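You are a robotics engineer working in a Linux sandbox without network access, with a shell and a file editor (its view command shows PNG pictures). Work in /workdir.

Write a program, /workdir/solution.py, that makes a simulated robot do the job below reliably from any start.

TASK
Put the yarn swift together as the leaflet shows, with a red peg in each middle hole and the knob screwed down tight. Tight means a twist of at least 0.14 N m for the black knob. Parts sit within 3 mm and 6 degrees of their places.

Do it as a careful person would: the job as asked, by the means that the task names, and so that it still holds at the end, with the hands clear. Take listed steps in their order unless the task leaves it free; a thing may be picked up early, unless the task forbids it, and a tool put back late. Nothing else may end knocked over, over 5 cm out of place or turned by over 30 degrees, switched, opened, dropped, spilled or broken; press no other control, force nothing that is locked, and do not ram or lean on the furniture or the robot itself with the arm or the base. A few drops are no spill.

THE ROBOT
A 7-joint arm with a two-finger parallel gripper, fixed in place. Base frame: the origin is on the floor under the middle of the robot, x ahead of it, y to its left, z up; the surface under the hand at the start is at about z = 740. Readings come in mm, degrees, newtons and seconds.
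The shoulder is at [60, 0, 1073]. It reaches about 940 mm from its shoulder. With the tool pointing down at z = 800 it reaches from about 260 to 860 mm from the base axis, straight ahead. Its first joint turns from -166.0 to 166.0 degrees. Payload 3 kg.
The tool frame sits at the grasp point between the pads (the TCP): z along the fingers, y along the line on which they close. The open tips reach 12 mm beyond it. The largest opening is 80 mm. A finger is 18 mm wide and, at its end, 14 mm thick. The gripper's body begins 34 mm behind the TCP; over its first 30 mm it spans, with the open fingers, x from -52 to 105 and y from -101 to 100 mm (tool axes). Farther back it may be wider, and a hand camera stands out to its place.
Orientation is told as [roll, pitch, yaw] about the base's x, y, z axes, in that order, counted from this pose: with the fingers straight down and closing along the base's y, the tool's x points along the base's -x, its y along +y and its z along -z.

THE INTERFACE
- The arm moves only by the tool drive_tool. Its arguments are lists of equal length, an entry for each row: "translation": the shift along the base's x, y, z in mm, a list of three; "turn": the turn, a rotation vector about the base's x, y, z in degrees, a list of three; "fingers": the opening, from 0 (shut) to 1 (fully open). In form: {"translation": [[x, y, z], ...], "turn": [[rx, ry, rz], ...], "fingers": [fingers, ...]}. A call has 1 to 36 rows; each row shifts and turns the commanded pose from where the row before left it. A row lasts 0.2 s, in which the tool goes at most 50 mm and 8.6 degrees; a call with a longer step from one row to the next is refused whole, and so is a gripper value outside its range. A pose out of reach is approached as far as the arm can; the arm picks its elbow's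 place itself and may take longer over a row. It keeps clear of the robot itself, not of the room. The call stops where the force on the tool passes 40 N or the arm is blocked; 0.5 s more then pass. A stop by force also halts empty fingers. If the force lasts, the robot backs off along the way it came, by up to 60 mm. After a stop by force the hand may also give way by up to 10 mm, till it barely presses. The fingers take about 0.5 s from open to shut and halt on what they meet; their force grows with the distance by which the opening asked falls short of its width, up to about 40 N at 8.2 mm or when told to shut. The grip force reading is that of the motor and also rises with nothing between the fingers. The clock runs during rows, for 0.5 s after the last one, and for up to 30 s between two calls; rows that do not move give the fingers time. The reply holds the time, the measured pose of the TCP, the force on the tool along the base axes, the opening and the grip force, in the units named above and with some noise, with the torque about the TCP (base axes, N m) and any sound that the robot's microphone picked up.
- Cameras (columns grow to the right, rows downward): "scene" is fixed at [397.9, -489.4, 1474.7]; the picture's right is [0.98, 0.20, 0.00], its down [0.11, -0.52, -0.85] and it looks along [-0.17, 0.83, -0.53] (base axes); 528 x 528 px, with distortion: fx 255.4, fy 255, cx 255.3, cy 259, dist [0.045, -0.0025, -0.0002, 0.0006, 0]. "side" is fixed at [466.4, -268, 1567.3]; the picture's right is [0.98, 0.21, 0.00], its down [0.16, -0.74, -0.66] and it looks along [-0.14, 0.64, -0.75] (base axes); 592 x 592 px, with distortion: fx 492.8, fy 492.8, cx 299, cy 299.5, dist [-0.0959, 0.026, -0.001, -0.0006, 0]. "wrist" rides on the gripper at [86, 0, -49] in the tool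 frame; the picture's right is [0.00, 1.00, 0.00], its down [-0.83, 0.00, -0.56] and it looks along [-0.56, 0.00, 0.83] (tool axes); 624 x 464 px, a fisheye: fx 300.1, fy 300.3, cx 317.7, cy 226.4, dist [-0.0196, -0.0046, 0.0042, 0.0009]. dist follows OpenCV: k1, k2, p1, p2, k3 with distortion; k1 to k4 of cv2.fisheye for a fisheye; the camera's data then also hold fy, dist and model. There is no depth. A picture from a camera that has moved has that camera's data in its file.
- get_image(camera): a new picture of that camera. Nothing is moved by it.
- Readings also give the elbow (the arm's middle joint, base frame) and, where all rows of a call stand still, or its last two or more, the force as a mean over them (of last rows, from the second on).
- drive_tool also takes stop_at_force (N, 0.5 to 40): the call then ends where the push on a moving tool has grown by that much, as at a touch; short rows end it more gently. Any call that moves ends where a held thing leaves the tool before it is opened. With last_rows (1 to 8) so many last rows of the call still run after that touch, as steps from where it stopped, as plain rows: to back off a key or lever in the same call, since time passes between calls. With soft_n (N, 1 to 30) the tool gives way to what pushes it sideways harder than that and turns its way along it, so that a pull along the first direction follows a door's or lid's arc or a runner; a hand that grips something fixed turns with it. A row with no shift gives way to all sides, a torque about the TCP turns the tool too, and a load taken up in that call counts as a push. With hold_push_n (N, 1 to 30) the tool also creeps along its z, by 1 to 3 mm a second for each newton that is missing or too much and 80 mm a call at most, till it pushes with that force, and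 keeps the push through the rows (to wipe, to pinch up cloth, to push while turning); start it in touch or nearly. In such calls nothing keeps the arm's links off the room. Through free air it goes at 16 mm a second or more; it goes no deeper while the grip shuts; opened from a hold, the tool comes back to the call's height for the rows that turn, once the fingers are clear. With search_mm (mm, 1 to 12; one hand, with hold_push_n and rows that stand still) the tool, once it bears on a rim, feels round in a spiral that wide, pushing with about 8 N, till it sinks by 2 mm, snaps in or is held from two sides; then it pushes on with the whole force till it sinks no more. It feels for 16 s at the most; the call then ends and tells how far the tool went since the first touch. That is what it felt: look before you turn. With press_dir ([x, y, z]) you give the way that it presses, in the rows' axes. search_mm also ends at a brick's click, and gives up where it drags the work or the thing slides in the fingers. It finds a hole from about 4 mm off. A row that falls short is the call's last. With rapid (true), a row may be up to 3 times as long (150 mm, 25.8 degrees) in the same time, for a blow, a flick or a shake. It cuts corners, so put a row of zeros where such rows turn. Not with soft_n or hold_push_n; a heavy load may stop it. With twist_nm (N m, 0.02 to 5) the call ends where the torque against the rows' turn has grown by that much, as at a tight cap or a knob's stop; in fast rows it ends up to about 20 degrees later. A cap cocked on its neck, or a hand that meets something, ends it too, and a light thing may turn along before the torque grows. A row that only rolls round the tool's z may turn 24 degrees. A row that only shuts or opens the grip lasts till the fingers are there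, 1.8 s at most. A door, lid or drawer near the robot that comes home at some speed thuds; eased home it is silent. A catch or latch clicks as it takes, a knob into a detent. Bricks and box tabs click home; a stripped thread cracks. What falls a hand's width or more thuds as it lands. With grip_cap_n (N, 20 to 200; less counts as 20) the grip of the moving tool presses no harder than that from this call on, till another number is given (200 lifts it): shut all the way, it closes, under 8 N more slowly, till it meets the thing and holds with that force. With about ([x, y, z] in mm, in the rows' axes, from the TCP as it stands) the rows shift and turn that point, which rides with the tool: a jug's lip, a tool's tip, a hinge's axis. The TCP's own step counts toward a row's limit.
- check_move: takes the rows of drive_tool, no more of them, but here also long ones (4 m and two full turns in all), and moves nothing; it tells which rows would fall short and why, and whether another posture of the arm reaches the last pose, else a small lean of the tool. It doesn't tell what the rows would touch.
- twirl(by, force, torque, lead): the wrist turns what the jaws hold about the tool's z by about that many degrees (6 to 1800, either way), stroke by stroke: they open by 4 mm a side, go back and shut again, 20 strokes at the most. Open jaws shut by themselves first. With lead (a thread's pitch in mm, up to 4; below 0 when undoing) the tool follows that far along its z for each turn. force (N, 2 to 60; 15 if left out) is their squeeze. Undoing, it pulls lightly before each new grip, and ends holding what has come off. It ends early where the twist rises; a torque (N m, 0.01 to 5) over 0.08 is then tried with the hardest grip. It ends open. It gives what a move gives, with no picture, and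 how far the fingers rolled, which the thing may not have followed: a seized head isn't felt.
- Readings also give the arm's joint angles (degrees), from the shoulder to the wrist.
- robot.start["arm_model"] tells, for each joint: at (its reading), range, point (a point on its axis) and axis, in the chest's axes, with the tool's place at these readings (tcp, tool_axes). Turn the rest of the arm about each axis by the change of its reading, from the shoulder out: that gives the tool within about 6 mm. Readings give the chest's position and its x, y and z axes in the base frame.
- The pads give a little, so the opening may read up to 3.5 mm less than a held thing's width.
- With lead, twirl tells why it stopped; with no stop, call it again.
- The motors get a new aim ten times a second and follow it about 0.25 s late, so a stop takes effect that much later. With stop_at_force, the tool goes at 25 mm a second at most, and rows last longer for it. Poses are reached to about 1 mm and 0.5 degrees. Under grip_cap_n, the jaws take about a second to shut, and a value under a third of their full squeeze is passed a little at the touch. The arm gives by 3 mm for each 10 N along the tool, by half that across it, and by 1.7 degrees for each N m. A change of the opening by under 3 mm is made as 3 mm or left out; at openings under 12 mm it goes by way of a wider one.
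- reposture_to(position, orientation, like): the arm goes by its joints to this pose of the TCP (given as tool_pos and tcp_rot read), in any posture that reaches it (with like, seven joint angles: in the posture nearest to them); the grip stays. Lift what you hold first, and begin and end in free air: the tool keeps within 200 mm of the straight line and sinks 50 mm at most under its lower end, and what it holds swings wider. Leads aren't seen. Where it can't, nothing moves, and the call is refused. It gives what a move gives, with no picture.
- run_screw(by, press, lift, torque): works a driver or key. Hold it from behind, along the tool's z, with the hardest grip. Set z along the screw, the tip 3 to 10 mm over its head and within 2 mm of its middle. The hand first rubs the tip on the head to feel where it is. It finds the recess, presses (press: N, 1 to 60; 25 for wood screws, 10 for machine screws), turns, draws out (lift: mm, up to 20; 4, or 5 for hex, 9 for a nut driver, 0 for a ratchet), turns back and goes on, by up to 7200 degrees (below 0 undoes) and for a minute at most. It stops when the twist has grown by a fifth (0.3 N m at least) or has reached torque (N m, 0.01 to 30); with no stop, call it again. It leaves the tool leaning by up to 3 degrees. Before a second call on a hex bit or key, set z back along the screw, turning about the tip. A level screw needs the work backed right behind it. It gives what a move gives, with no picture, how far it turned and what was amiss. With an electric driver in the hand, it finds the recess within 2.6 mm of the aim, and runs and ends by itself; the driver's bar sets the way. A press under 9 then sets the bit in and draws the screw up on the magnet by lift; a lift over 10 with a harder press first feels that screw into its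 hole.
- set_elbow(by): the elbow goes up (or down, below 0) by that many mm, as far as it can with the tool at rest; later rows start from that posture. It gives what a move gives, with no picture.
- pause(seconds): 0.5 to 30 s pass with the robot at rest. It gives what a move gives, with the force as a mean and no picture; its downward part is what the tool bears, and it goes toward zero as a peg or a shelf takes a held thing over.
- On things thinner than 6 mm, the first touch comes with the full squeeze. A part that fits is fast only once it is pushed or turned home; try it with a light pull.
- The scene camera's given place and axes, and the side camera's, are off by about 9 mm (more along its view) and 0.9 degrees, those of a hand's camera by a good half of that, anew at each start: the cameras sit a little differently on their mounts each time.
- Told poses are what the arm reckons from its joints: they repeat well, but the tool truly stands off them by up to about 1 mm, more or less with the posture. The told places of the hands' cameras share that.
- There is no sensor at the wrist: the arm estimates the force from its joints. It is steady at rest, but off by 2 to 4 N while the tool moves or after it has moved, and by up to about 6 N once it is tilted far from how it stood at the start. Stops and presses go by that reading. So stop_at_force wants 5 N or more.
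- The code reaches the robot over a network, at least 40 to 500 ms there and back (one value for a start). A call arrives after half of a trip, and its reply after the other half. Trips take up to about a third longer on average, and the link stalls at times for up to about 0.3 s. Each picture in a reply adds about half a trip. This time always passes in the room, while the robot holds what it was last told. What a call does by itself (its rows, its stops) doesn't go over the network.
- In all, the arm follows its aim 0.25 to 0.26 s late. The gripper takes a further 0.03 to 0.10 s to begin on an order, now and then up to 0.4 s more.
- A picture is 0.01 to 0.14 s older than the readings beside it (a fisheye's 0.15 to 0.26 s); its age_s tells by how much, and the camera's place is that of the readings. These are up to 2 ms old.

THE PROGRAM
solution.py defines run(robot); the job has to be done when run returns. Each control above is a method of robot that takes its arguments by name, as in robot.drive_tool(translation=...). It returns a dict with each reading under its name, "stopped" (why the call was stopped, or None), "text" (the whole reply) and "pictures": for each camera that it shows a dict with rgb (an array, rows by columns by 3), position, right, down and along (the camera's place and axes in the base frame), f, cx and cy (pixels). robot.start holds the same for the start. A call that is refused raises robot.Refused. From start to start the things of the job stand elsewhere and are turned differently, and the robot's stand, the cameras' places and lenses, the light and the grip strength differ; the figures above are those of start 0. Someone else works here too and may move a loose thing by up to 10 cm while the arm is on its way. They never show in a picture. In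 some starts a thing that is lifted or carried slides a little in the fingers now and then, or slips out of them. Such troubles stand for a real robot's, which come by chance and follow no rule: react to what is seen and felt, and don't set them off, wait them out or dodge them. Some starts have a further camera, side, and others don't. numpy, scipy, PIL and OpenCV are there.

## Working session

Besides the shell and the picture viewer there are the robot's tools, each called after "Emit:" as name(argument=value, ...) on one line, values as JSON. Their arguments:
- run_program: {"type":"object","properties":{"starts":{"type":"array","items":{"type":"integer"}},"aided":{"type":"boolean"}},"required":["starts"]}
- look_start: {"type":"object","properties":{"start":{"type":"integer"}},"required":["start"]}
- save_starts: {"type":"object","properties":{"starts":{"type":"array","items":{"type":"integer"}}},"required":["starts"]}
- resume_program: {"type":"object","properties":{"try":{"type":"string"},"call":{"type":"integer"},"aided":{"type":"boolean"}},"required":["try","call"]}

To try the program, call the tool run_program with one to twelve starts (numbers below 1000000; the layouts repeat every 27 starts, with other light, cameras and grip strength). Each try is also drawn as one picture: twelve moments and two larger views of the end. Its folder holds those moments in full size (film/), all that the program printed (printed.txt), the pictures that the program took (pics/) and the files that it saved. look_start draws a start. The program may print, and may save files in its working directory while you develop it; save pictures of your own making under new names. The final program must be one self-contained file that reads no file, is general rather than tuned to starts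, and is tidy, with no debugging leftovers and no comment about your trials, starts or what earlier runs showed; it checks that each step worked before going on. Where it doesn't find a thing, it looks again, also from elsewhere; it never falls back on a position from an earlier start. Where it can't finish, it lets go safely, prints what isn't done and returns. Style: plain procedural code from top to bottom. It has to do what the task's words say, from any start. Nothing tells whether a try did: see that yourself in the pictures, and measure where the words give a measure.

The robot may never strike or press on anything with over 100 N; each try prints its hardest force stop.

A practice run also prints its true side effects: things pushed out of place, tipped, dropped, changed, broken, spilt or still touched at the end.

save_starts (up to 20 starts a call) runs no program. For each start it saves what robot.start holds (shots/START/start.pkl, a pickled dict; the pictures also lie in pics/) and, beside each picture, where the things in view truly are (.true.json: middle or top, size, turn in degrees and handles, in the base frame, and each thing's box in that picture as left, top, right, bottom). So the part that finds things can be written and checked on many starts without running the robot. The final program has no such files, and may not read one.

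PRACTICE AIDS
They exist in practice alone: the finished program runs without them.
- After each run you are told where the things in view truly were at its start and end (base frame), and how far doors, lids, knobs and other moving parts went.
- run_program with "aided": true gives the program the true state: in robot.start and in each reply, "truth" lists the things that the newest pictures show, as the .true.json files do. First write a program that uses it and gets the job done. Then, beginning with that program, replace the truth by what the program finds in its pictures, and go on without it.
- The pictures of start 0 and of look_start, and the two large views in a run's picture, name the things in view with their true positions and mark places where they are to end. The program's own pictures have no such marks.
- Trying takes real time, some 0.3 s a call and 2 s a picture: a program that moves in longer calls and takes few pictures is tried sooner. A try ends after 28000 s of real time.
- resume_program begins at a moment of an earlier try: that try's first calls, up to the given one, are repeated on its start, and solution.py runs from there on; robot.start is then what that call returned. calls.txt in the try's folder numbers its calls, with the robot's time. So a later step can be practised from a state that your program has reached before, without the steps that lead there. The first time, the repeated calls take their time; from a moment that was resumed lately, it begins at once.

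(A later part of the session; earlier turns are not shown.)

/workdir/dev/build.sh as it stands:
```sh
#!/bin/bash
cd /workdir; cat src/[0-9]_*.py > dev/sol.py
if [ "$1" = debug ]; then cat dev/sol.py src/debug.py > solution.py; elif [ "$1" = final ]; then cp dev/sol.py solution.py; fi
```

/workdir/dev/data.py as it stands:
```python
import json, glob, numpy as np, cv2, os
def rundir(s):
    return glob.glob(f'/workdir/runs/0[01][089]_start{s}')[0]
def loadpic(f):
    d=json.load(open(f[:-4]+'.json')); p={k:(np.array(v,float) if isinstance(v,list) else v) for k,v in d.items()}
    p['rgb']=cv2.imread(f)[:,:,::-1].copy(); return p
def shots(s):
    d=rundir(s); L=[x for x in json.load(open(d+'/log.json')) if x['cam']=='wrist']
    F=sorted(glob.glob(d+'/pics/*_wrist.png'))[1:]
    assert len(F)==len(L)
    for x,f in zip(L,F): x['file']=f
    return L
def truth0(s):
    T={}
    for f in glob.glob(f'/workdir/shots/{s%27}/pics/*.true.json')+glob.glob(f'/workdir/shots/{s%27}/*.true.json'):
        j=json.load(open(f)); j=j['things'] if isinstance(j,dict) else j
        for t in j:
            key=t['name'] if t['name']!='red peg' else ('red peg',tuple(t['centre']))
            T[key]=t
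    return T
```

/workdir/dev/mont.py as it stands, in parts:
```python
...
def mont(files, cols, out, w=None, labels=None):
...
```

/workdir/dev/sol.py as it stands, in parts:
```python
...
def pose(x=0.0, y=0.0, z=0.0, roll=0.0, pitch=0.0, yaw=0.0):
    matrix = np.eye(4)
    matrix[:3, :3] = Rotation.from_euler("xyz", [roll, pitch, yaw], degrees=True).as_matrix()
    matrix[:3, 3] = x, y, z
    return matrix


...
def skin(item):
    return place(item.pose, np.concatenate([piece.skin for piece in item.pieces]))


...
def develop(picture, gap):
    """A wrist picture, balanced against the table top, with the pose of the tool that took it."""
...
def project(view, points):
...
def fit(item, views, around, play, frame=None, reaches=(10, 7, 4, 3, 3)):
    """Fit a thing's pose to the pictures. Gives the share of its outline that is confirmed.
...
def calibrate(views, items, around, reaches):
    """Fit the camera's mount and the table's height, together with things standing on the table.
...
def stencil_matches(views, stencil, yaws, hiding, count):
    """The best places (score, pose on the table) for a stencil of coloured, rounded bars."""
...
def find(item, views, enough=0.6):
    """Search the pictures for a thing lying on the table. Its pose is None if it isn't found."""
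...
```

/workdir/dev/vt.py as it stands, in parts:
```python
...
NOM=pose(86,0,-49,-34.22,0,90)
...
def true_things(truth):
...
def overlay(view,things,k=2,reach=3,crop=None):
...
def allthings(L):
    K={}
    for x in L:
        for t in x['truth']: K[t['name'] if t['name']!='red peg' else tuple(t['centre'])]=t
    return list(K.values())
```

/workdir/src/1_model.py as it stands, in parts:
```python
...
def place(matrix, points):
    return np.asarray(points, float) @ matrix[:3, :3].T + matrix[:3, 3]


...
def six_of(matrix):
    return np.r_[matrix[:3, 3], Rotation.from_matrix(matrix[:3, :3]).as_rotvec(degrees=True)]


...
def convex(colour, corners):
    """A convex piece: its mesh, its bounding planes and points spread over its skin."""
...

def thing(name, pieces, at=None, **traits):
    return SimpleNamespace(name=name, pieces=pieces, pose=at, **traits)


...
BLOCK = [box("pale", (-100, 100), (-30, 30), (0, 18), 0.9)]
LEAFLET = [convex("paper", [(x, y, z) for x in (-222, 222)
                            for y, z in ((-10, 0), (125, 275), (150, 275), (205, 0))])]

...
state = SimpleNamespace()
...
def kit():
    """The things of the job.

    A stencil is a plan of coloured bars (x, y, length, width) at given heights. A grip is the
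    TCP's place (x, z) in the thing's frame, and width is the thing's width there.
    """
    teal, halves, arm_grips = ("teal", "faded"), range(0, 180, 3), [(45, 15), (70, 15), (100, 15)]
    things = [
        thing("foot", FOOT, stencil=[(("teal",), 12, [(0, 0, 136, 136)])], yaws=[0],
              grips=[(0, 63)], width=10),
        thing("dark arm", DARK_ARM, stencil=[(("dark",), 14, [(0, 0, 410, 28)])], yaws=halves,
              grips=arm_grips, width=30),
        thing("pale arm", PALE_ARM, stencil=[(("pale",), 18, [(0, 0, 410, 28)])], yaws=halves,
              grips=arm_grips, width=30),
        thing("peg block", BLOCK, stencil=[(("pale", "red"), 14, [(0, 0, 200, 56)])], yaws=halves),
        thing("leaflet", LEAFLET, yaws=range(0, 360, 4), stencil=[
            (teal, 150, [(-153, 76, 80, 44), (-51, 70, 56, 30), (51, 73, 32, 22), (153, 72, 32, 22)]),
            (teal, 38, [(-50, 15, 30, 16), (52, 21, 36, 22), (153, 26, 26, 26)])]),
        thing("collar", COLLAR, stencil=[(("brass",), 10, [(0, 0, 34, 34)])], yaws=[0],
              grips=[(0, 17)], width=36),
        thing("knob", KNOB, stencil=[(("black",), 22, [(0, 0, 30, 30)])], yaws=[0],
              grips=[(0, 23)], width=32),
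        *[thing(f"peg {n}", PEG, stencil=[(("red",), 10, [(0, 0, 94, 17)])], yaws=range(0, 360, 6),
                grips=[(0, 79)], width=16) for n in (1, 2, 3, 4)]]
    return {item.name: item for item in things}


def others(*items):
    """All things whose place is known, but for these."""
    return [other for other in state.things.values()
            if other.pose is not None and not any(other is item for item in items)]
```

```bash
cd /workdir && cat dev/lib0.py dev/collect.py dev/mont.py && cat solution.py && ls runs
```

```text
import numpy as np, cv2, pickle, time
from scipy.spatial.transform import Rotation as Rot
R0=np.diag([-1.,1.,-1.])
def rz(a): return Rot.from_euler('z',a,degrees=True).as_matrix()
def ry(a): return Rot.from_euler('y',a,degrees=True).as_matrix()
def rx(a): return Rot.from_euler('x',a,degrees=True).as_matrix()
class S: pass
def pose(r): return np.array(r['tool_pos'],float), Rot.from_euler('xyz',r['tcp_rot'],degrees=True).as_matrix()@R0
def init(robot):
    S.robot=robot; S.r=robot.start; S.p,S.R=pose(robot.start); S.f=min(1,robot.start['finger_gap']/80); S.n=0; S.log=[]
def brief(r):
    ks=('clock','tool_pos','tcp_rot','wrist_force','wrist_torque','finger_gap','finger_force')
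    ex={k:v for k,v in r.items() if k not in ks+('pictures','text','truth','chest position','chest axes','arm_model','elbow','joint angles',"joints allow a turn about the tool's z of") and v is not None}
    return ' '.join(str(r.get(k)).replace(' ','') for k in ks)+(' '+str(ex) if ex else '')
def go(p=None,R=None,f=None,step=40,ang=8,hold=0,show=True,**kw):
    p=S.p if p is None else np.array(p,float); R=S.R if R is None else R
    if f is not None: S.f=f
    d=p-S.p; w=Rot.from_matrix(R@S.R.T).as_rotvec(degrees=True)
    n=max(1,int(np.ceil(np.linalg.norm(d)/step)),int(np.ceil(np.linalg.norm(w)/ang)))
    rows=[((d/n).tolist(),(w/n).tolist())]*n+[([0,0,0],[0,0,0])]*hold
    while rows:
        c,rows=rows[:36],rows[36:]
        r=S.robot.drive_tool(translation=[a for a,b in c],turn=[b for a,b in c],fingers=[S.f]*len(c),**kw)
        S.r=r
        if r['stopped']: break
    S.p,S.R=p,R
    if r['stopped'] or 'hold_push_n' in kw: S.p,S.R=pose(r)
    if show: print('go',np.round(p,1),brief(r))
    return r
def snap(name,cam='wrist'):
    r=S.robot.get_image(camera=cam)
    pic=r['pictures'][cam]
    S.n+=1
    pickle.dump(dict(r),open(f'x{S.n:02d}_{name}.pkl','wb'))
    return r
def things(r,name): return [t for t in (r['truth']['things'] if isinstance(r['truth'],dict) and 'things' in r['truth'] else r['truth']) if t['name']==name]
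def view(target,dist,yaw,pitch=0,lookax=(-0.5622,0,0.827)):
    R=rz(yaw)@ry(pitch)@R0
    cam=np.array(target,float)-R@np.array(lookax)*dist
    return cam-R@np.array([86,0,-49.]),R

def fine(p,R=None,n=3):
    R=S.R if R is None else R
    go(p,R)
    for i in range(n):
        q,Q=pose(S.r); e=np.array(p)-q; w=Rot.from_matrix(R@Q.T).as_rotvec(degrees=True)
        if np.abs(e).max()<0.25 and np.abs(w).max()<0.15: break
        go(S.p+e,Rot.from_rotvec(w,degrees=True).as_matrix()@S.R)
def tr(name,cam='side',i=0):
    r=snap(name.split()[-1],cam); t=things(r,name); print('  truth',[(x['centre'],x['yaw'],x['tilt']) for x in t]); 
    return (np.array(t[i]['centre']),t[i]['yaw']) if t else (None,None)
def dv(a): a=np.radians(a); return np.array([np.cos(a),np.sin(a),0])
def at(p,z): return np.array([p[0],p[1],z])
import numpy as np, cv2, pickle, time
from scipy.spatial.transform import Rotation as Rot
R0=np.diag([-1.,1.,-1.])
def rz(a): return Rot.from_euler('z',a,degrees=True).as_matrix()
def ry(a): return Rot.from_euler('y',a,degrees=True).as_matrix()
def rx(a): return Rot.from_euler('x',a,degrees=True).as_matrix()
class S: pass
def pose(r): return np.array(r['tool_pos'],float), Rot.from_euler('xyz',r['tcp_rot'],degrees=True).as_matrix()@R0
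def init(robot):
    S.robot=robot; S.r=robot.start; S.p,S.R=pose(robot.start); S.f=min(1,robot.start['finger_gap']/80); S.n=0; S.log=[]
def brief(r):
    ks=('clock','tool_pos','tcp_rot','wrist_force','wrist_torque','finger_gap','finger_force')
    ex={k:v for k,v in r.items() if k not in ks+('pictures','text','truth','chest position','chest axes','arm_model','elbow','joint angles',"joints allow a turn about the tool's z of") and v is not None}
    return ' '.join(str(r.get(k)).replace(' ','') for k in ks)+(' '+str(ex) if ex else '')
def go(p=None,R=None,f=None,step=40,ang=8,hold=0,show=True,**kw):
    p=S.p if p is None else np.array(p,float); R=S.R if R is None else R
    if f is not None: S.f=f
    d=p-S.p; w=Rot.from_matrix(R@S.R.T).as_rotvec(degrees=True)
    n=max(1,int(np.ceil(np.linalg.norm(d)/step)),int(np.ceil(np.linalg.norm(w)/ang)))
    rows=[((d/n).tolist(),(w/n).tolist())]*n+[([0,0,0],[0,0,0])]*hold
    while rows:
        c,rows=rows[:36],rows[36:]
        r=S.robot.drive_tool(translation=[a for a,b in c],turn=[b for a,b in c],fingers=[S.f]*len(c),**kw)
        S.r=r
        if r['stopped']: break
    S.p,S.R=p,R
    if r['stopped'] or 'hold_push_n' in kw: S.p,S.R=pose(r)
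    if show: print('go',np.round(p,1),brief(r))
    return r
def snap(name,cam='wrist'):
    r=S.robot.get_image(camera=cam)
    pic=r['pictures'][cam]
    S.n+=1
    pickle.dump(dict(r),open(f'x{S.n:02d}_{name}.pkl','wb'))
    return r
def things(r,name): return [t for t in (r['truth']['things'] if isinstance(r['truth'],dict) and 'things' in r['truth'] else r['truth']) if t['name']==name]
def view(target,dist,yaw,pitch=0,lookax=(-0.5622,0,0.827)):
    R=rz(yaw)@ry(pitch)@R0
    cam=np.array(target,float)-R@np.array(lookax)*dist
    return cam-R@np.array([86,0,-49.]),R

def fine(p,R=None,n=3):
    R=S.R if R is None else R
    go(p,R)
    for i in range(n):
        q,Q=pose(S.r); e=np.array(p)-q; w=Rot.from_matrix(R@Q.T).as_rotvec(degrees=True)
        if np.abs(e).max()<0.25 and np.abs(w).max()<0.15: break
        go(S.p+e,Rot.from_rotvec(w,degrees=True).as_matrix()@S.R)
def tr(name,cam='side',i=0):
    r=snap(name.split()[-1],cam); t=things(r,name); print('  truth',[(x['centre'],x['yaw'],x['tilt']) for x in t]); 
    return (np.array(t[i]['centre']),t[i]['yaw']) if t else (None,None)
def dv(a): a=np.radians(a); return np.array([np.cos(a),np.sin(a),0])
def at(p,z): return np.array([p[0],p[1],z])
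import json
def run(robot):
    init(robot)
    log=[]; known={}
    def note(r):
        for t in r['truth']:
            if t['name']!='red peg': known[t['name']]=t
    def shot(name,cam='wrist'):
        r=robot.get_image(camera=cam); note(r)
        log.append(dict(name=name,cam=cam,truth=r['truth'],pos=[float(x) for x in r['pictures'][cam]['position']],tool_pos=S.r['tool_pos'],tcp_rot=S.r['tcp_rot'],q=S.r['joint angles']))
    def azi(p): return np.degrees(np.arctan2(p[1],p[0]-60))
    cur=[0.,0.]
    def mv(p,yaw,pitch=0):
        p=np.array(p,float); p0=S.p.copy(); y0,t0=cur
        n=int(max(np.linalg.norm(p-p0)/40,np.hypot(yaw-y0,pitch-t0)/8))+1
        T=[];W=[];R=S.R
        for i in range(1,n+1):
            Rn=rz(y0+(yaw-y0)*i/n)@ry(t0+(pitch-t0)*i/n)@R0
            T.append(((p-p0)/n).tolist()); W.append(Rot.from_matrix(Rn@R.T).as_rotvec(degrees=True).tolist()); R=Rn
        for i in range(0,n,36):
            S.r=robot.drive_tool(translation=T[i:i+36],turn=W[i:i+36],fingers=[1]*len(T[i:i+36]))
            if S.r['stopped']: print(S.r['stopped'])
        S.p,S.R=p,R; cur[:]=yaw,pitch
    def pol(r,a,z): return np.array([60,0,z])+dv(a)*r
    def lim(p,m):
        r=np.hypot(p[0]-60,p[1]); return pol(min(r,m),azi(p),p[2])
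    note(robot.start)
    C=lambda n:np.array(known[n]['centre'])
    a0=azi(S.p); mv(pol(470,a0,1150),a0,0); shot('first')
    a=azi(C('swift foot'))
    for d in ((-30,0,30) if a0<a else (30,0,-30)):
        mv(pol(470,a+d,1150),a+d,0); shot('survey')
    shot('scene','scene')
    c=C('pale upper arm'); a=azi(c)
    mv(lim(at(c,1000),700),a)
    for d in (-90,0,90,180):
        mv(lim(at(c,900),700),a+d); shot('cal')
    mv(lim(at(c,900),700),a+90,25); shot('cal')
    mv(lim(at(c,930),700),a,25); shot('cal')
    if 'peg block' in known:
        c=C('peg block'); a=azi(c); mv(lim(at(c,930),750),a); shot('pegs')
    c=C('swift foot'); a=azi(c); mv(lim(at(c,930),720),a); shot('foot')
    mv(lim(at(c,860),760),a); shot('foot'); mv(lim(at(c,930),720),a)
    for n in ('brass collar','black knob','dark lower arm'):
        c=C(n); a=azi(c); mv(lim(at(c,860),760),a); shot(n.split()[1])
    a=azi(C("swift foot")); mv(pol(620,a,1130),a,0); shot("last")
    json.dump(log,open('log.json','w'))
import cv2, numpy as np, sys
def mont(files, cols, out, w=None, labels=None):
    ims=[]
    for i,f in enumerate(files):
        im=cv2.imread(f) if isinstance(f,str) else f.copy()
        if im is None: im=np.zeros((100,100,3),np.uint8)
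        if w: im=cv2.resize(im,(w,int(im.shape[0]*w/im.shape[1])),interpolation=cv2.INTER_AREA if w<im.shape[1] else cv2.INTER_CUBIC)
        if labels: cv2.putText(im,str(labels[i]),(4,18),0,0.6,(0,0,255),2)
        ims.append(im)
    H=max(i.shape[0] for i in ims); W=max(i.shape[1] for i in ims)
    rows=(len(ims)+cols-1)//cols
    M=np.zeros((rows*H,cols*W,3),np.uint8)
    for i,im in enumerate(ims):
        M[i//cols*H:i//cols*H+im.shape[0], i%cols*W:i%cols*W+im.shape[1]]=im
    cv2.imwrite(out,M)
if __name__=='__main__':
    mont(sys.argv[4:],int(sys.argv[2]),sys.argv[1],int(sys.argv[3]) or None,[f.split('/')[-1][:-4] for f in sys.argv[4:]])
import numpy as np, cv2, pickle, time
from scipy.spatial.transform import Rotation as Rot
R0=np.diag([-1.,1.,-1.])
def rz(a): return Rot.from_euler('z',a,degrees=True).as_matrix()
def ry(a): return Rot.from_euler('y',a,degrees=True).as_matrix()
def rx(a): return Rot.from_euler('x',a,degrees=True).as_matrix()
class S: pass
def pose(r): return np.array(r['tool_pos'],float), Rot.from_euler('xyz',r['tcp_rot'],degrees=True).as_matrix()@R0
def init(robot):
    S.robot=robot; S.r=robot.start; S.p,S.R=pose(robot.start); S.f=min(1,robot.start['finger_gap']/80); S.n=0; S.log=[]
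def brief(r):
    ks=('clock','tool_pos','tcp_rot','wrist_force','wrist_torque','finger_gap','finger_force')
    ex={k:v for k,v in r.items() if k not in ks+('pictures','text','truth','chest position','chest axes','arm_model','elbow','joint angles',"joints allow a turn about the tool's z of") and v is not None}
    return ' '.join(str(r.get(k)).replace(' ','') for k in ks)+(' '+str(ex) if ex else '')
def go(p=None,R=None,f=None,step=40,ang=8,hold=0,show=True,**kw):
    p=S.p if p is None else np.array(p,float); R=S.R if R is None else R
    if f is not None: S.f=f
    d=p-S.p; w=Rot.from_matrix(R@S.R.T).as_rotvec(degrees=True)
    n=max(1,int(np.ceil(np.linalg.norm(d)/step)),int(np.ceil(np.linalg.norm(w)/ang)))
    rows=[((d/n).tolist(),(w/n).tolist())]*n+[([0,0,0],[0,0,0])]*hold
    while rows:
        c,rows=rows[:36],rows[36:]
        r=S.robot.drive_tool(translation=[a for a,b in c],turn=[b for a,b in c],fingers=[S.f]*len(c),**kw)
        S.r=r
        if r['stopped']: break
    S.p,S.R=p,R
    if r['stopped'] or 'hold_push_n' in kw: S.p,S.R=pose(r)
    if show: print('go',np.round(p,1),brief(r))
    return r
def snap(name,cam='wrist'):
    r=S.robot.get_image(camera=cam)
    pic=r['pictures'][cam]
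    S.n+=1
    pickle.dump(dict(r),open(f'x{S.n:02d}_{name}.pkl','wb'))
    return r
def things(r,name): return [t for t in (r['truth']['things'] if isinstance(r['truth'],dict) and 'things' in r['truth'] else r['truth']) if t['name']==name]
def view(target,dist,yaw,pitch=0,lookax=(-0.5622,0,0.827)):
    R=rz(yaw)@ry(pitch)@R0
    cam=np.array(target,float)-R@np.array(lookax)*dist
    return cam-R@np.array([86,0,-49.]),R

def fine(p,R=None,n=3):
    R=S.R if R is None else R
    go(p,R)
    for i in range(n):
        q,Q=pose(S.r); e=np.array(p)-q; w=Rot.from_matrix(R@Q.T).as_rotvec(degrees=True)
        if np.abs(e).max()<0.25 and np.abs(w).max()<0.15: break
        go(S.p+e,Rot.from_rotvec(w,degrees=True).as_matrix()@S.R)
def tr(name,cam='side',i=0):
    r=snap(name.split()[-1],cam); t=things(r,name); print('  truth',[(x['centre'],x['yaw'],x['tilt']) for x in t]); 
    return (np.array(t[i]['centre']),t[i]['yaw']) if t else (None,None)
def dv(a): a=np.radians(a); return np.array([np.cos(a),np.sin(a),0])
def at(p,z): return np.array([p[0],p[1],z])
def run(robot):
    S.robot=robot
    r=robot.pause(seconds=0.5)
    S.r=r; S.p,S.R=pose(r); S.f=0.6; S.n=0
    for tq in (0.14,0.2,0.25,0.3,0.4,0.6):
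        r=robot.twirl(by=240,force=20,torque=tq,lead=1.25); print(tq,brief(r)[:60],r['stopped'],r.get('fingers rolled'),r.get('strokes'),[k for k in r if 'sound' in k or 'hear' in k])
        print('  ',[(t['name'][:5],t['centre'][2],t['yaw']) for t in snap('a','side')['truth'] if t['name'][:3] in('swi','bla','pal')])
003_start0
004_start0
005_start0
006_start0
007_start0
007_start1
007_start2
008_start27
008_start28
008_start29
008_start30
008_start31
008_start32
008_start33
008_start34
008_start35
009_start36
009_start37
009_start38
009_start39
009_start40
009_start41
009_start42
009_start43
009_start44
010_start45
010_start46
010_start47
010_start48
010_start49
010_start50
010_start51
010_start52
010_start53
011_start16
012_start0
```

View /workdir/start0/pics/000_side.png

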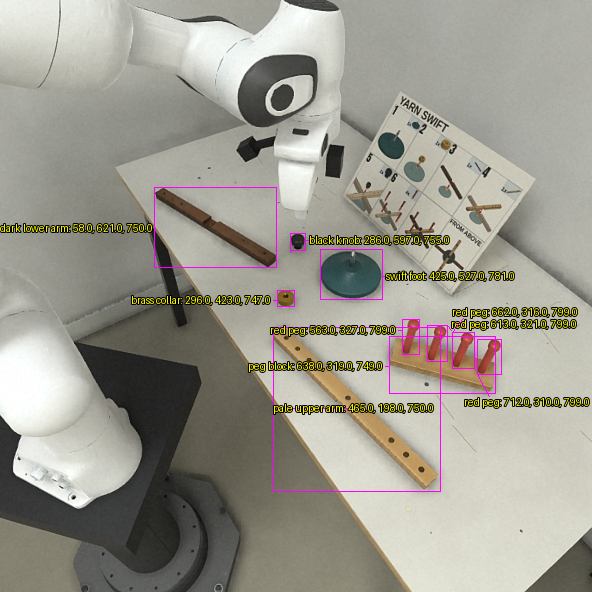

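View /workdir/start0/pics/000_wrist.png

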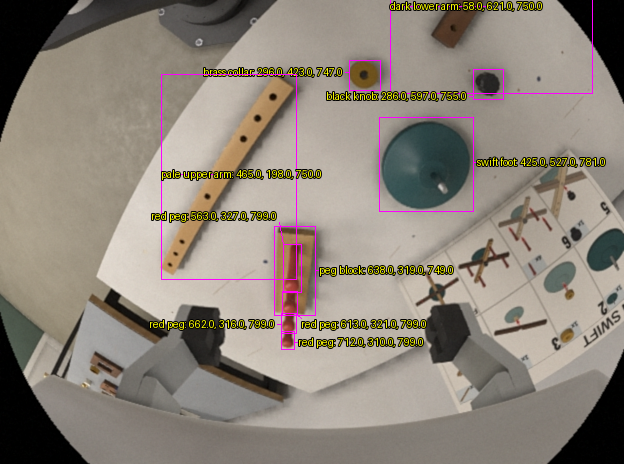

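```bash
cd /workdir && cat > /tmp/plan.py <<'EOF'
from vt import *
ims=[]
for s in range(27,54):
    L=shots(s); T=true_things(allthings(L[:4]) if s==38 else allthings(L))
    im=np.full((400,400,3),255,np.uint8); k=0.27
    px=lambda p:np.c_[ (1050-p[:,1])*k, (1100-p[:,0])*k].astype(np.int32)
    cv2.circle(im,tuple(px(np.array([[60,0]]))[0].tolist()),int(800*k),(200,200,200),1)
    cv2.circle(im,tuple(px(np.array([[60,0]]))[0].tolist()),int(130*k),(200,200,200),1)
    col={'swift foot':(120,120,0),'brass collar':(0,200,220),'dark lower arm':(20,50,90),'pale upper arm':(100,180,230),'black knob':(0,0,0),'red peg':(0,0,255),'peg block':(150,200,200),'leaflet':(180,180,180)}
    for t in sorted(T,key=lambda t:t.name=='red peg'):
        cv2.fillConvexPoly(im,cv2.convexHull(px(skin(t))),col[t.name])
        if t.name=='swift foot': cv2.circle(im,tuple(px(t.pose[None,:3,3])[0].tolist()),int(205*k),(0,160,0),1)
    cv2.putText(im,str(s%27),(4,18),0,0.6,(0,0,255),2); ims.append(im[20:330,:].copy()); cv2.putText(ims[-1],str(s%27),(4,18),0,0.6,(0,0,255),2)
mont(ims,5,'view/plans.png')
EOF
dev/py /tmp/plan.py
```

```text
(no output)
```

View /workdir/view/plans.png

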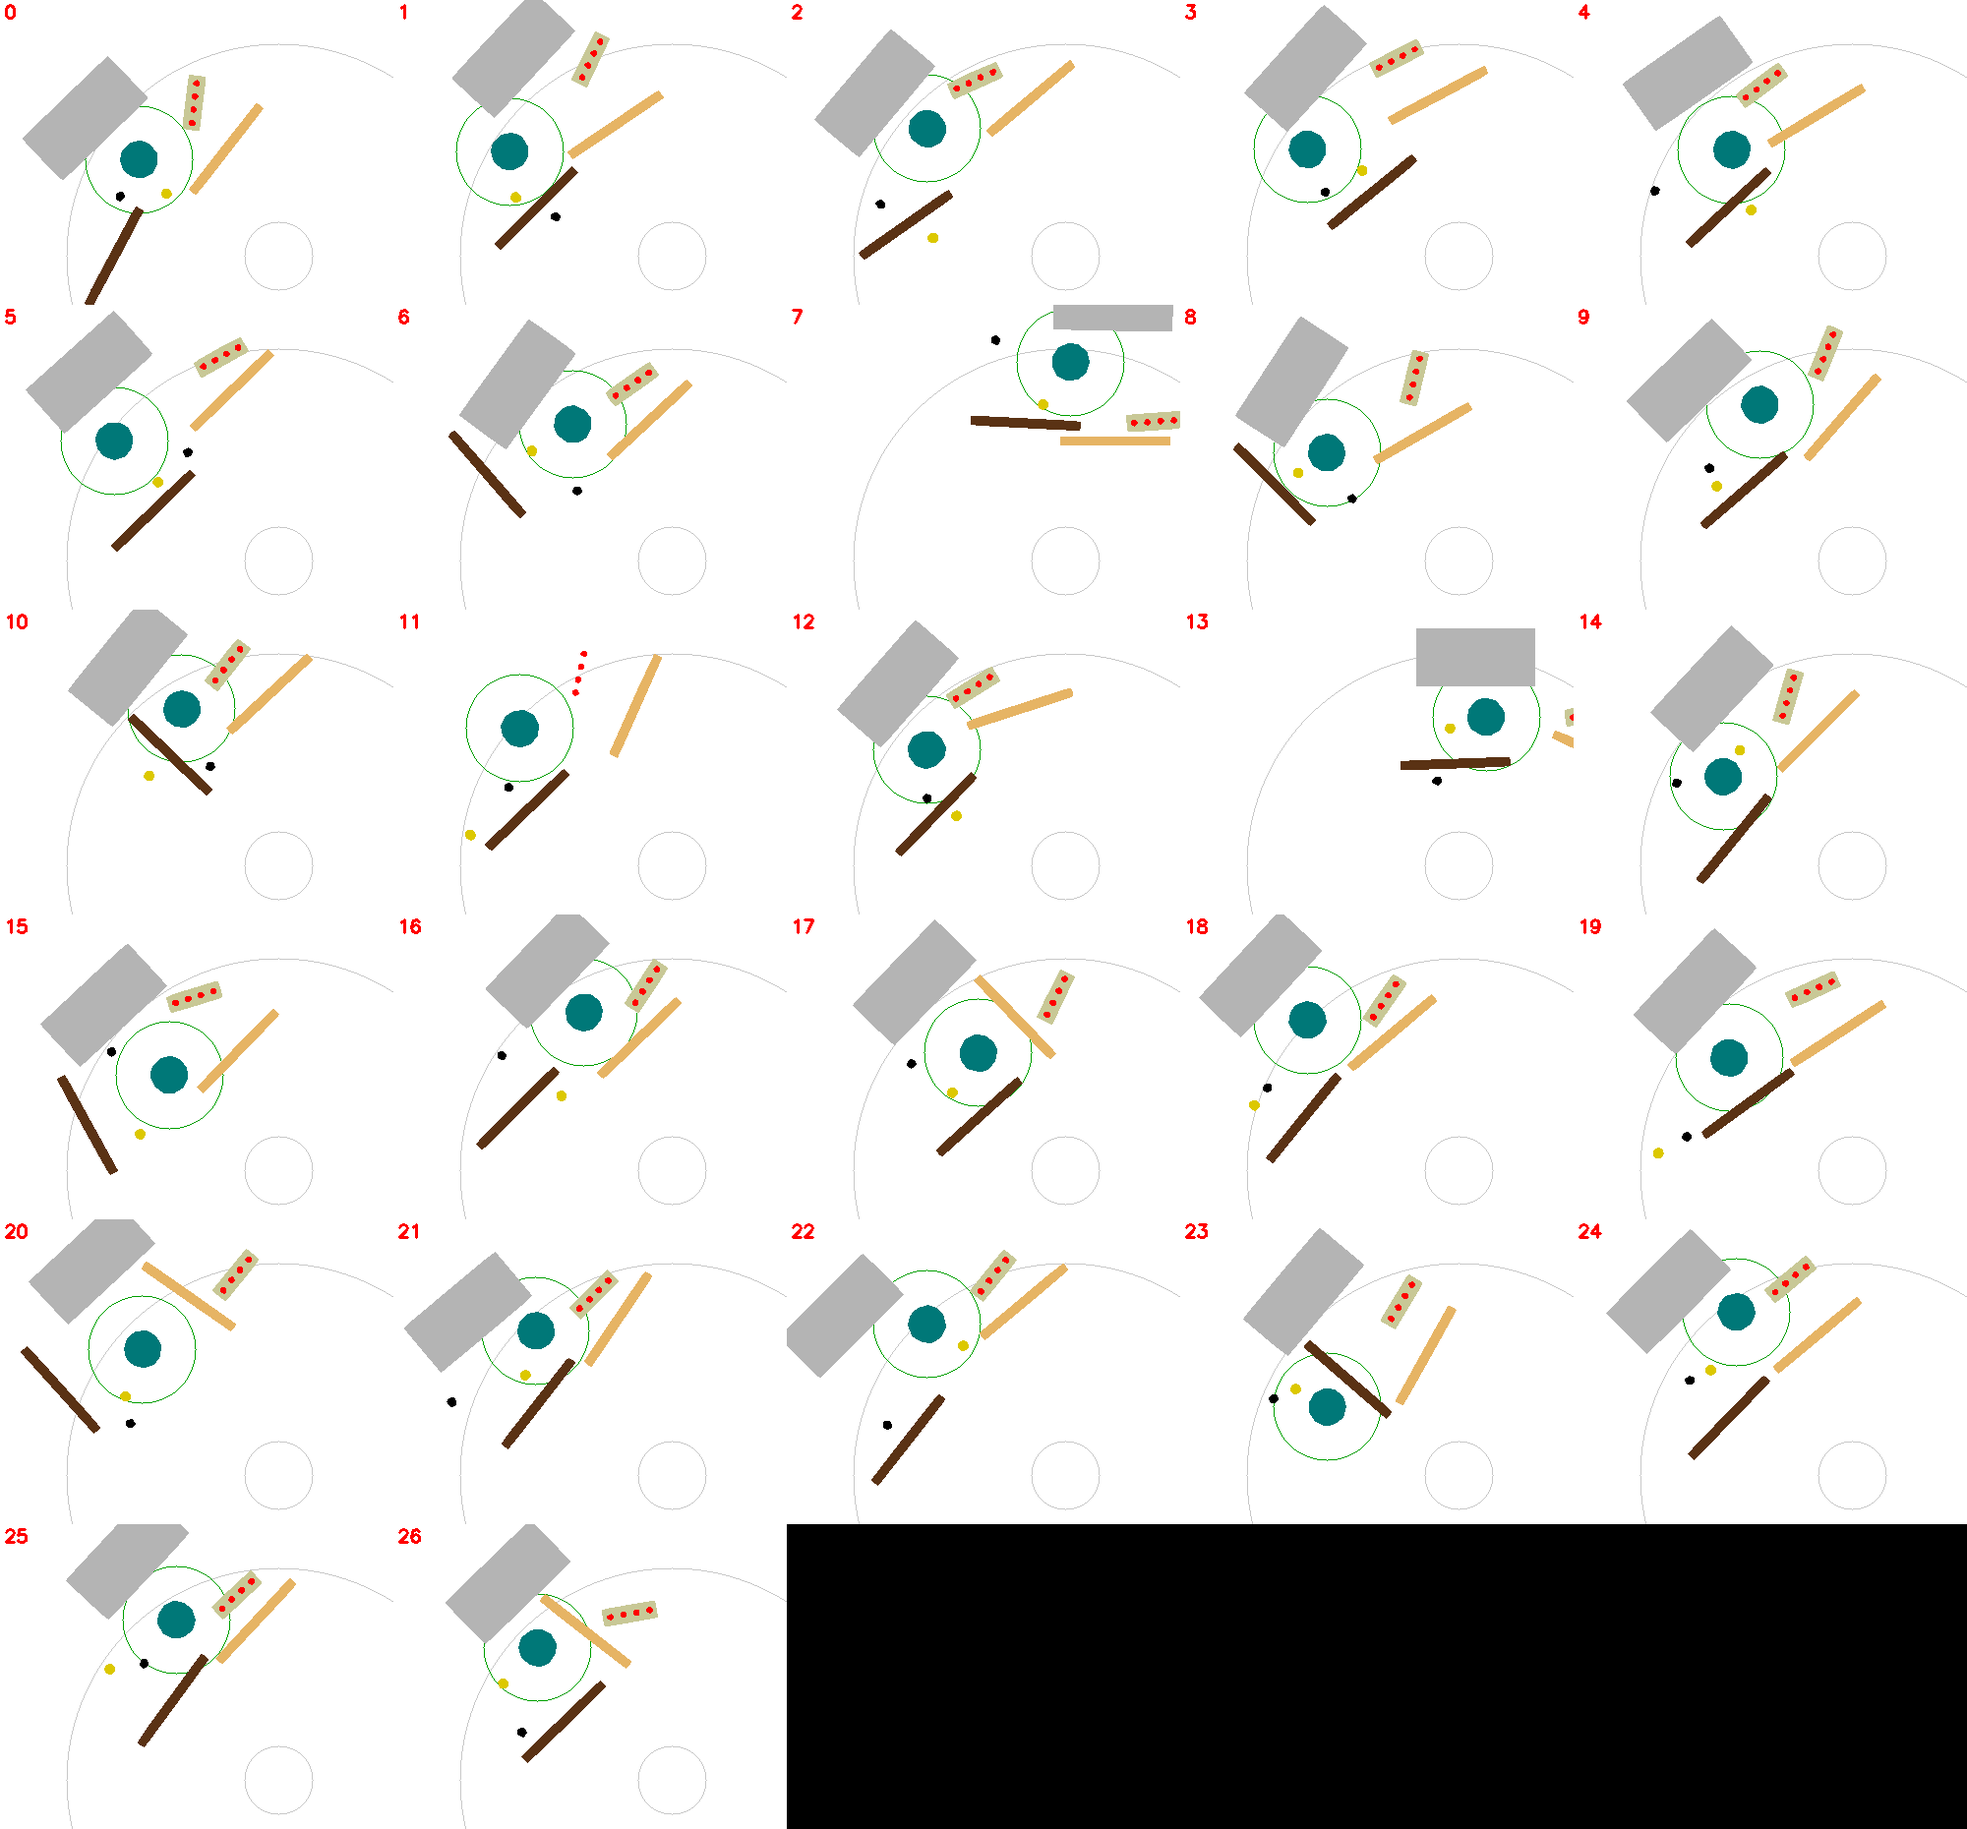

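```bash
cd /workdir && python3 - <<'EOF'
import re
p='src/1_model.py'; s=open(p).read()
s=s.replace('''def thing(name''','''def drawing(colour, x, y, width, height):
    """An oval printed on the leaflet's slanted face."""
    rim = [(x + width / 2 * np.cos(a), y + height / 2 * np.sin(a), z)
           for z in (0.2, 0.4) for a in np.arange(24) * np.pi / 12]
    return convex(colour, place(pose(y=-1.4, roll=60.5), rim))


def thing(name''')
s=s.replace('''LEAFLET = [convex("paper", [(x, y, z) for x in (-222, 222)
                            for y, z in ((-10, 0), (125, 275), (150, 275), (205, 0))])]''','''LEAFLET = [convex("paper", [(x, y, z) for x in (-210, 210) for y, z in ((-1, 0), (149, 265), (195, 0))]),
           drawing("teal", -151, 187, 90, 54), drawing("faded", -50, 170, 66, 39),
           drawing("faded", 51, 176, 37, 22), drawing("brass", -50, 204, 18, 15),
           drawing("brass", -15, 261, 25, 21), drawing("black", -115, 130, 21, 22),
           drawing("black", -151, 73, 16, 17)]''')
s=s.replace('''yaws=range(0, 360, 4), stencil=[
            (teal, 150, [(-153, 76, 80, 44), (-51, 70, 56, 30), (51, 73, 32, 22), (153, 72, 32, 22)]),
            (teal, 38, [(-50, 15, 30, 16), (52, 21, 36, 22), (153, 26, 26, 26)])]),''','''yaws=range(0, 360, 4), stencil=[
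            (teal, 155, [(-153, 100, 90, 70), (-50, 74, 64, 54), (51, 83, 36, 30), (151, 80, 32, 28)])]),''')
open(p,'w').write(s)
EOF
cat > /tmp/t6.py <<'EOF'
from vt import *
import pickle
for s in range(int(sys.argv[1]),54,2):
    L=shots(s); V=[develop(loadpic(x['file']),80) for x in L[1:4]]; N=[develop(loadpic(L[k]['file']),80) for k in (4,8)]
    state.mount=NOM.copy(); state.table=740.; state.things=K=kit()
    T={t.name:t for t in true_things(allthings(L[:4]) if s==38 else allthings(L))}; out=[]; t0=time.time()
    big=[K[n] for n in ('foot','dark arm','pale arm')]
    for it in big: it.pose=stencil_matches(V,it.stencil,it.yaws,[],1)[0][1]
    q1=calibrate(V,big,[],(14,10,7,5,4)); q2=calibrate(V+N,big,[],(14,10,7,5,4,3,3))
    it=K['leaflet']; m=stencil_matches(V,it.stencil,it.yaws,others(it),5); r=[]
    for sc,it.pose in m:
        p0=it.pose; q=fit(it,V,others(it),(10,10,1,.05,.05,5),reaches=(14,10,7,4,3)); t=T.get('leaflet')
        r.append(f"{sc:.2f},{q:.2f} "+(str(six_of(inv(t.pose)@it.pose)[[0,1,5]].round()) if t and norm(it.pose[:2,3]-t.pose[:2,3])<60 else '-'))
    d=K['dark arm']; print(s,' | '.join(r),'dark',six_of(inv(T['dark lower arm'].pose)@d.pose)[[0,1]].round(1),flush=True)
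EOF
dev/build.sh; (dev/py /tmp/t6.py 27 > /tmp/a.txt & sleep 1; dev/py /tmp/t6.py 28 > /tmp/b.txt; wait); sort /tmp/a.txt /tmp/b.txt
```

```text
27 0.75,0.91 [-1.  1.  0.] | 0.51,0.92 [-1.  1.  0.] | 0.48,0.00 - | 0.47,0.91 [-1.  2.  1.] | 0.46,0.27 - dark [-0.  -1.7]
28 0.74,0.95 [-0.  0.  0.] | 0.57,0.95 [-1. -0.  0.] | 0.53,0.00 - | 0.48,0.95 [-0.  1.  0.] | 0.47,0.00 - dark [1.1 0.2]
29 0.73,0.78 [-2. -3.  1.] | 0.50,0.77 [-2. -3.  0.] | 0.49,0.00 - | 0.47,0.78 [-1. -2.  1.] | 0.44,0.00 - dark [-1.3  2.2]
30 0.74,0.90 [-1. -0.  1.] | 0.54,0.91 [-1. -1.  1.] | 0.50,0.90 [-1.  0.  1.] | 0.46,0.20 - | 0.45,0.00 - dark [-0.4 -0.2]
31 0.73,0.94 [-1.  0.  1.] | 0.50,0.94 [-1.  0.  1.] | 0.49,0.94 [-0.  1.  1.] | 0.49,0.00 - | 0.45,0.33 - dark [-0.4 -1.1]
32 0.76,0.95 [ 0. -0.  0.] | 0.51,0.94 [ 0. -1.  0.] | 0.51,0.00 - | 0.50,0.94 [1. 0. 0.] | 0.42,0.00 - dark [0.9 0.2]
33 0.75,0.95 [ 0. -0.  0.] | 0.51,0.95 [-0. -0.  0.] | 0.48,0.95 [0. 0. 0.] | 0.47,0.00 - | 0.46,0.35 - dark [-0.2 -0.4]
34 0.76,0.94 [ 0. -0.  0.] | 0.56,0.93 [ 0. -1.  0.] | 0.50,0.94 [1. 0. 0.] | 0.50,0.00 - | 0.44,0.00 - dark [ 0.6 -0.2]
35 0.76,0.95 [-0. -2. -0.] | 0.56,0.95 [-0. -2. -0.] | 0.49,0.95 [ 0. -1. -0.] | 0.47,0.25 - | 0.47,0.00 - dark [0.7 1.8]
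36 0.63,0.63 [-1.  5.  1.] | 0.48,0.60 [-1.  3.  0.] | 0.48,0.18 - | 0.46,0.00 - | 0.42,0.09 - dark [-0.8 -0.8]
37 0.65,0.93 [-1. -1.  0.] | 0.50,0.00 - | 0.49,0.93 [-1. -1.  0.] | 0.47,0.00 - | 0.44,0.20 - dark [ 1.3 -0.1]
38 0.72,0.93 - | 0.55,0.92 - | 0.50,0.93 - | 0.50,0.00 - | 0.43,0.00 - dark [-0.3  1. ]
39 0.71,0.76 [-1. -2.  0.] | 0.54,0.77 [-1. -2.  0.] | 0.50,0.76 [-0. -1.  1.] | 0.48,0.00 - | 0.45,0.13 - dark [0.5 0. ]
40 0.77,0.91 [-1. -1.  0.] | 0.50,0.91 [-1. -0.  0.] | 0.48,0.00 - | 0.48,0.91 [-1. -1.  0.] | 0.44,0.00 - dark [-0.1 -0.6]
41 0.76,0.94 [-2. -2.  0.] | 0.57,0.94 [-2. -2.  0.] | 0.49,0.93 [-2. -1.  0.] | 0.47,0.24 - | 0.46,0.09 - dark [ 0.3 -1.7]
42 0.73,0.90 [-2.  1.  0.] | 0.52,0.90 [-3.  1.  0.] | 0.48,0.00 - | 0.47,0.90 [-2.  1.  1.] | 0.46,0.24 - dark [2.8 0.7]
43 0.74,0.92 [0. 0. 1.] | 0.53,0.92 [ 0. -0.  1.] | 0.48,0.00 - | 0.45,0.92 [1. 1. 1.] | 0.45,0.20 - dark [-1.   0.2]
44 0.71,0.75 [-0.  1.  1.] | 0.50,0.75 [-0.  1.  1.] | 0.47,0.74 [0. 2. 1.] | 0.46,0.00 - | 0.45,0.21 - dark [-0.  -0.6]
45 0.74,0.95 [ 0. -3.  0.] | 0.52,0.00 - | 0.49,0.95 [-0. -4.  0.] | 0.49,0.95 [ 1. -2.  1.] | 0.44,0.25 - dark [ 0.5 -0.7]
46 0.74,0.85 [-1. -2.  0.] | 0.57,0.84 [-1. -3. -0.] | 0.47,0.00 - | 0.47,0.17 - | 0.47,0.85 [-1. -2.  0.] dark [-0.3  0.1]
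47 0.72,0.93 [1. 0. 1.] | 0.52,0.00 - | 0.51,0.93 [1. 1. 1.] | 0.50,0.93 [ 0. -1.  0.] | 0.44,0.25 - dark [-0.5 -1.1]
48 0.65,0.93 [-0.  0.  1.] | 0.46,0.00 - | 0.42,0.94 [0. 1. 1.] | 0.39,0.93 [-0. -0.  1.] | 0.39,0.00 - dark [-0.6 -0.5]
49 0.69,0.93 [ 2. -3.  1.] | 0.50,0.00 - | 0.46,0.94 [ 2. -4.  1.] | 0.43,0.00 - | 0.43,0.29 - dark [-0.6  2.4]
50 0.65,0.74 [ 0. -1.  0.] | 0.51,0.77 [-0. -2. -0.] | 0.44,0.77 [1. 0. 0.] | 0.44,0.16 - | 0.43,0.00 - dark [0.7 0.4]
51 0.70,0.95 [1. 1. 0.] | 0.53,0.00 - | 0.53,0.22 - | 0.49,0.14 - | 0.48,0.94 [1. 0. 0.] dark [0.6 0.8]
52 0.71,0.95 [ 2. -1.  0.] | 0.54,0.95 [ 2. -1.  0.] | 0.49,0.00 - | 0.47,0.95 [ 2. -1.  0.] | 0.44,0.04 - dark [ 1.3 -0.4]
53 0.71,0.78 [2. 3. 1.] | 0.54,0.76 [1. 2. 0.] | 0.49,0.77 [3. 3. 1.] | 0.47,0.00 - | 0.45,0.22 - dark [0.8 0.2]
```

```bash
cd /workdir && cat > /tmp/t7.py <<'EOF'
from vt import *
ims=[]
for s in (36,29,33,42):
    L=shots(s); V=[develop(loadpic(x['file']),80) for x in L[1:4]]; N=[develop(loadpic(L[k]['file']),80) for k in (4,8)]
    state.mount=NOM.copy(); state.table=740.; state.things=K=kit()
    big=[K[n] for n in ('foot','dark arm','pale arm')]
    for it in big: it.pose=stencil_matches(V,it.stencil,it.yaws,[],1)[0][1]
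    q1=calibrate(V,big,[],(14,10,7,5,4)); q2=calibrate(V+N,big,[],(14,10,7,5,4,3,3))
    for n in ('leaflet','peg block','collar','knob'): find(K[n],V)
    it=K['leaflet']; fit(it,V,others(it),(10,10,1,.05,.05,5))
    v=V[1] if s in(36,29) else max(V,key=lambda v:-norm(project(v,K['dark arm'].pose[None,:3,3])[0]-(312,200)))
    ims.append(overlay(v,others(),2,3,(90,20,540,400)))
mont(ims,2,'view/o.png')
EOF
dev/py /tmp/t7.py
```

```text
(no output)
```

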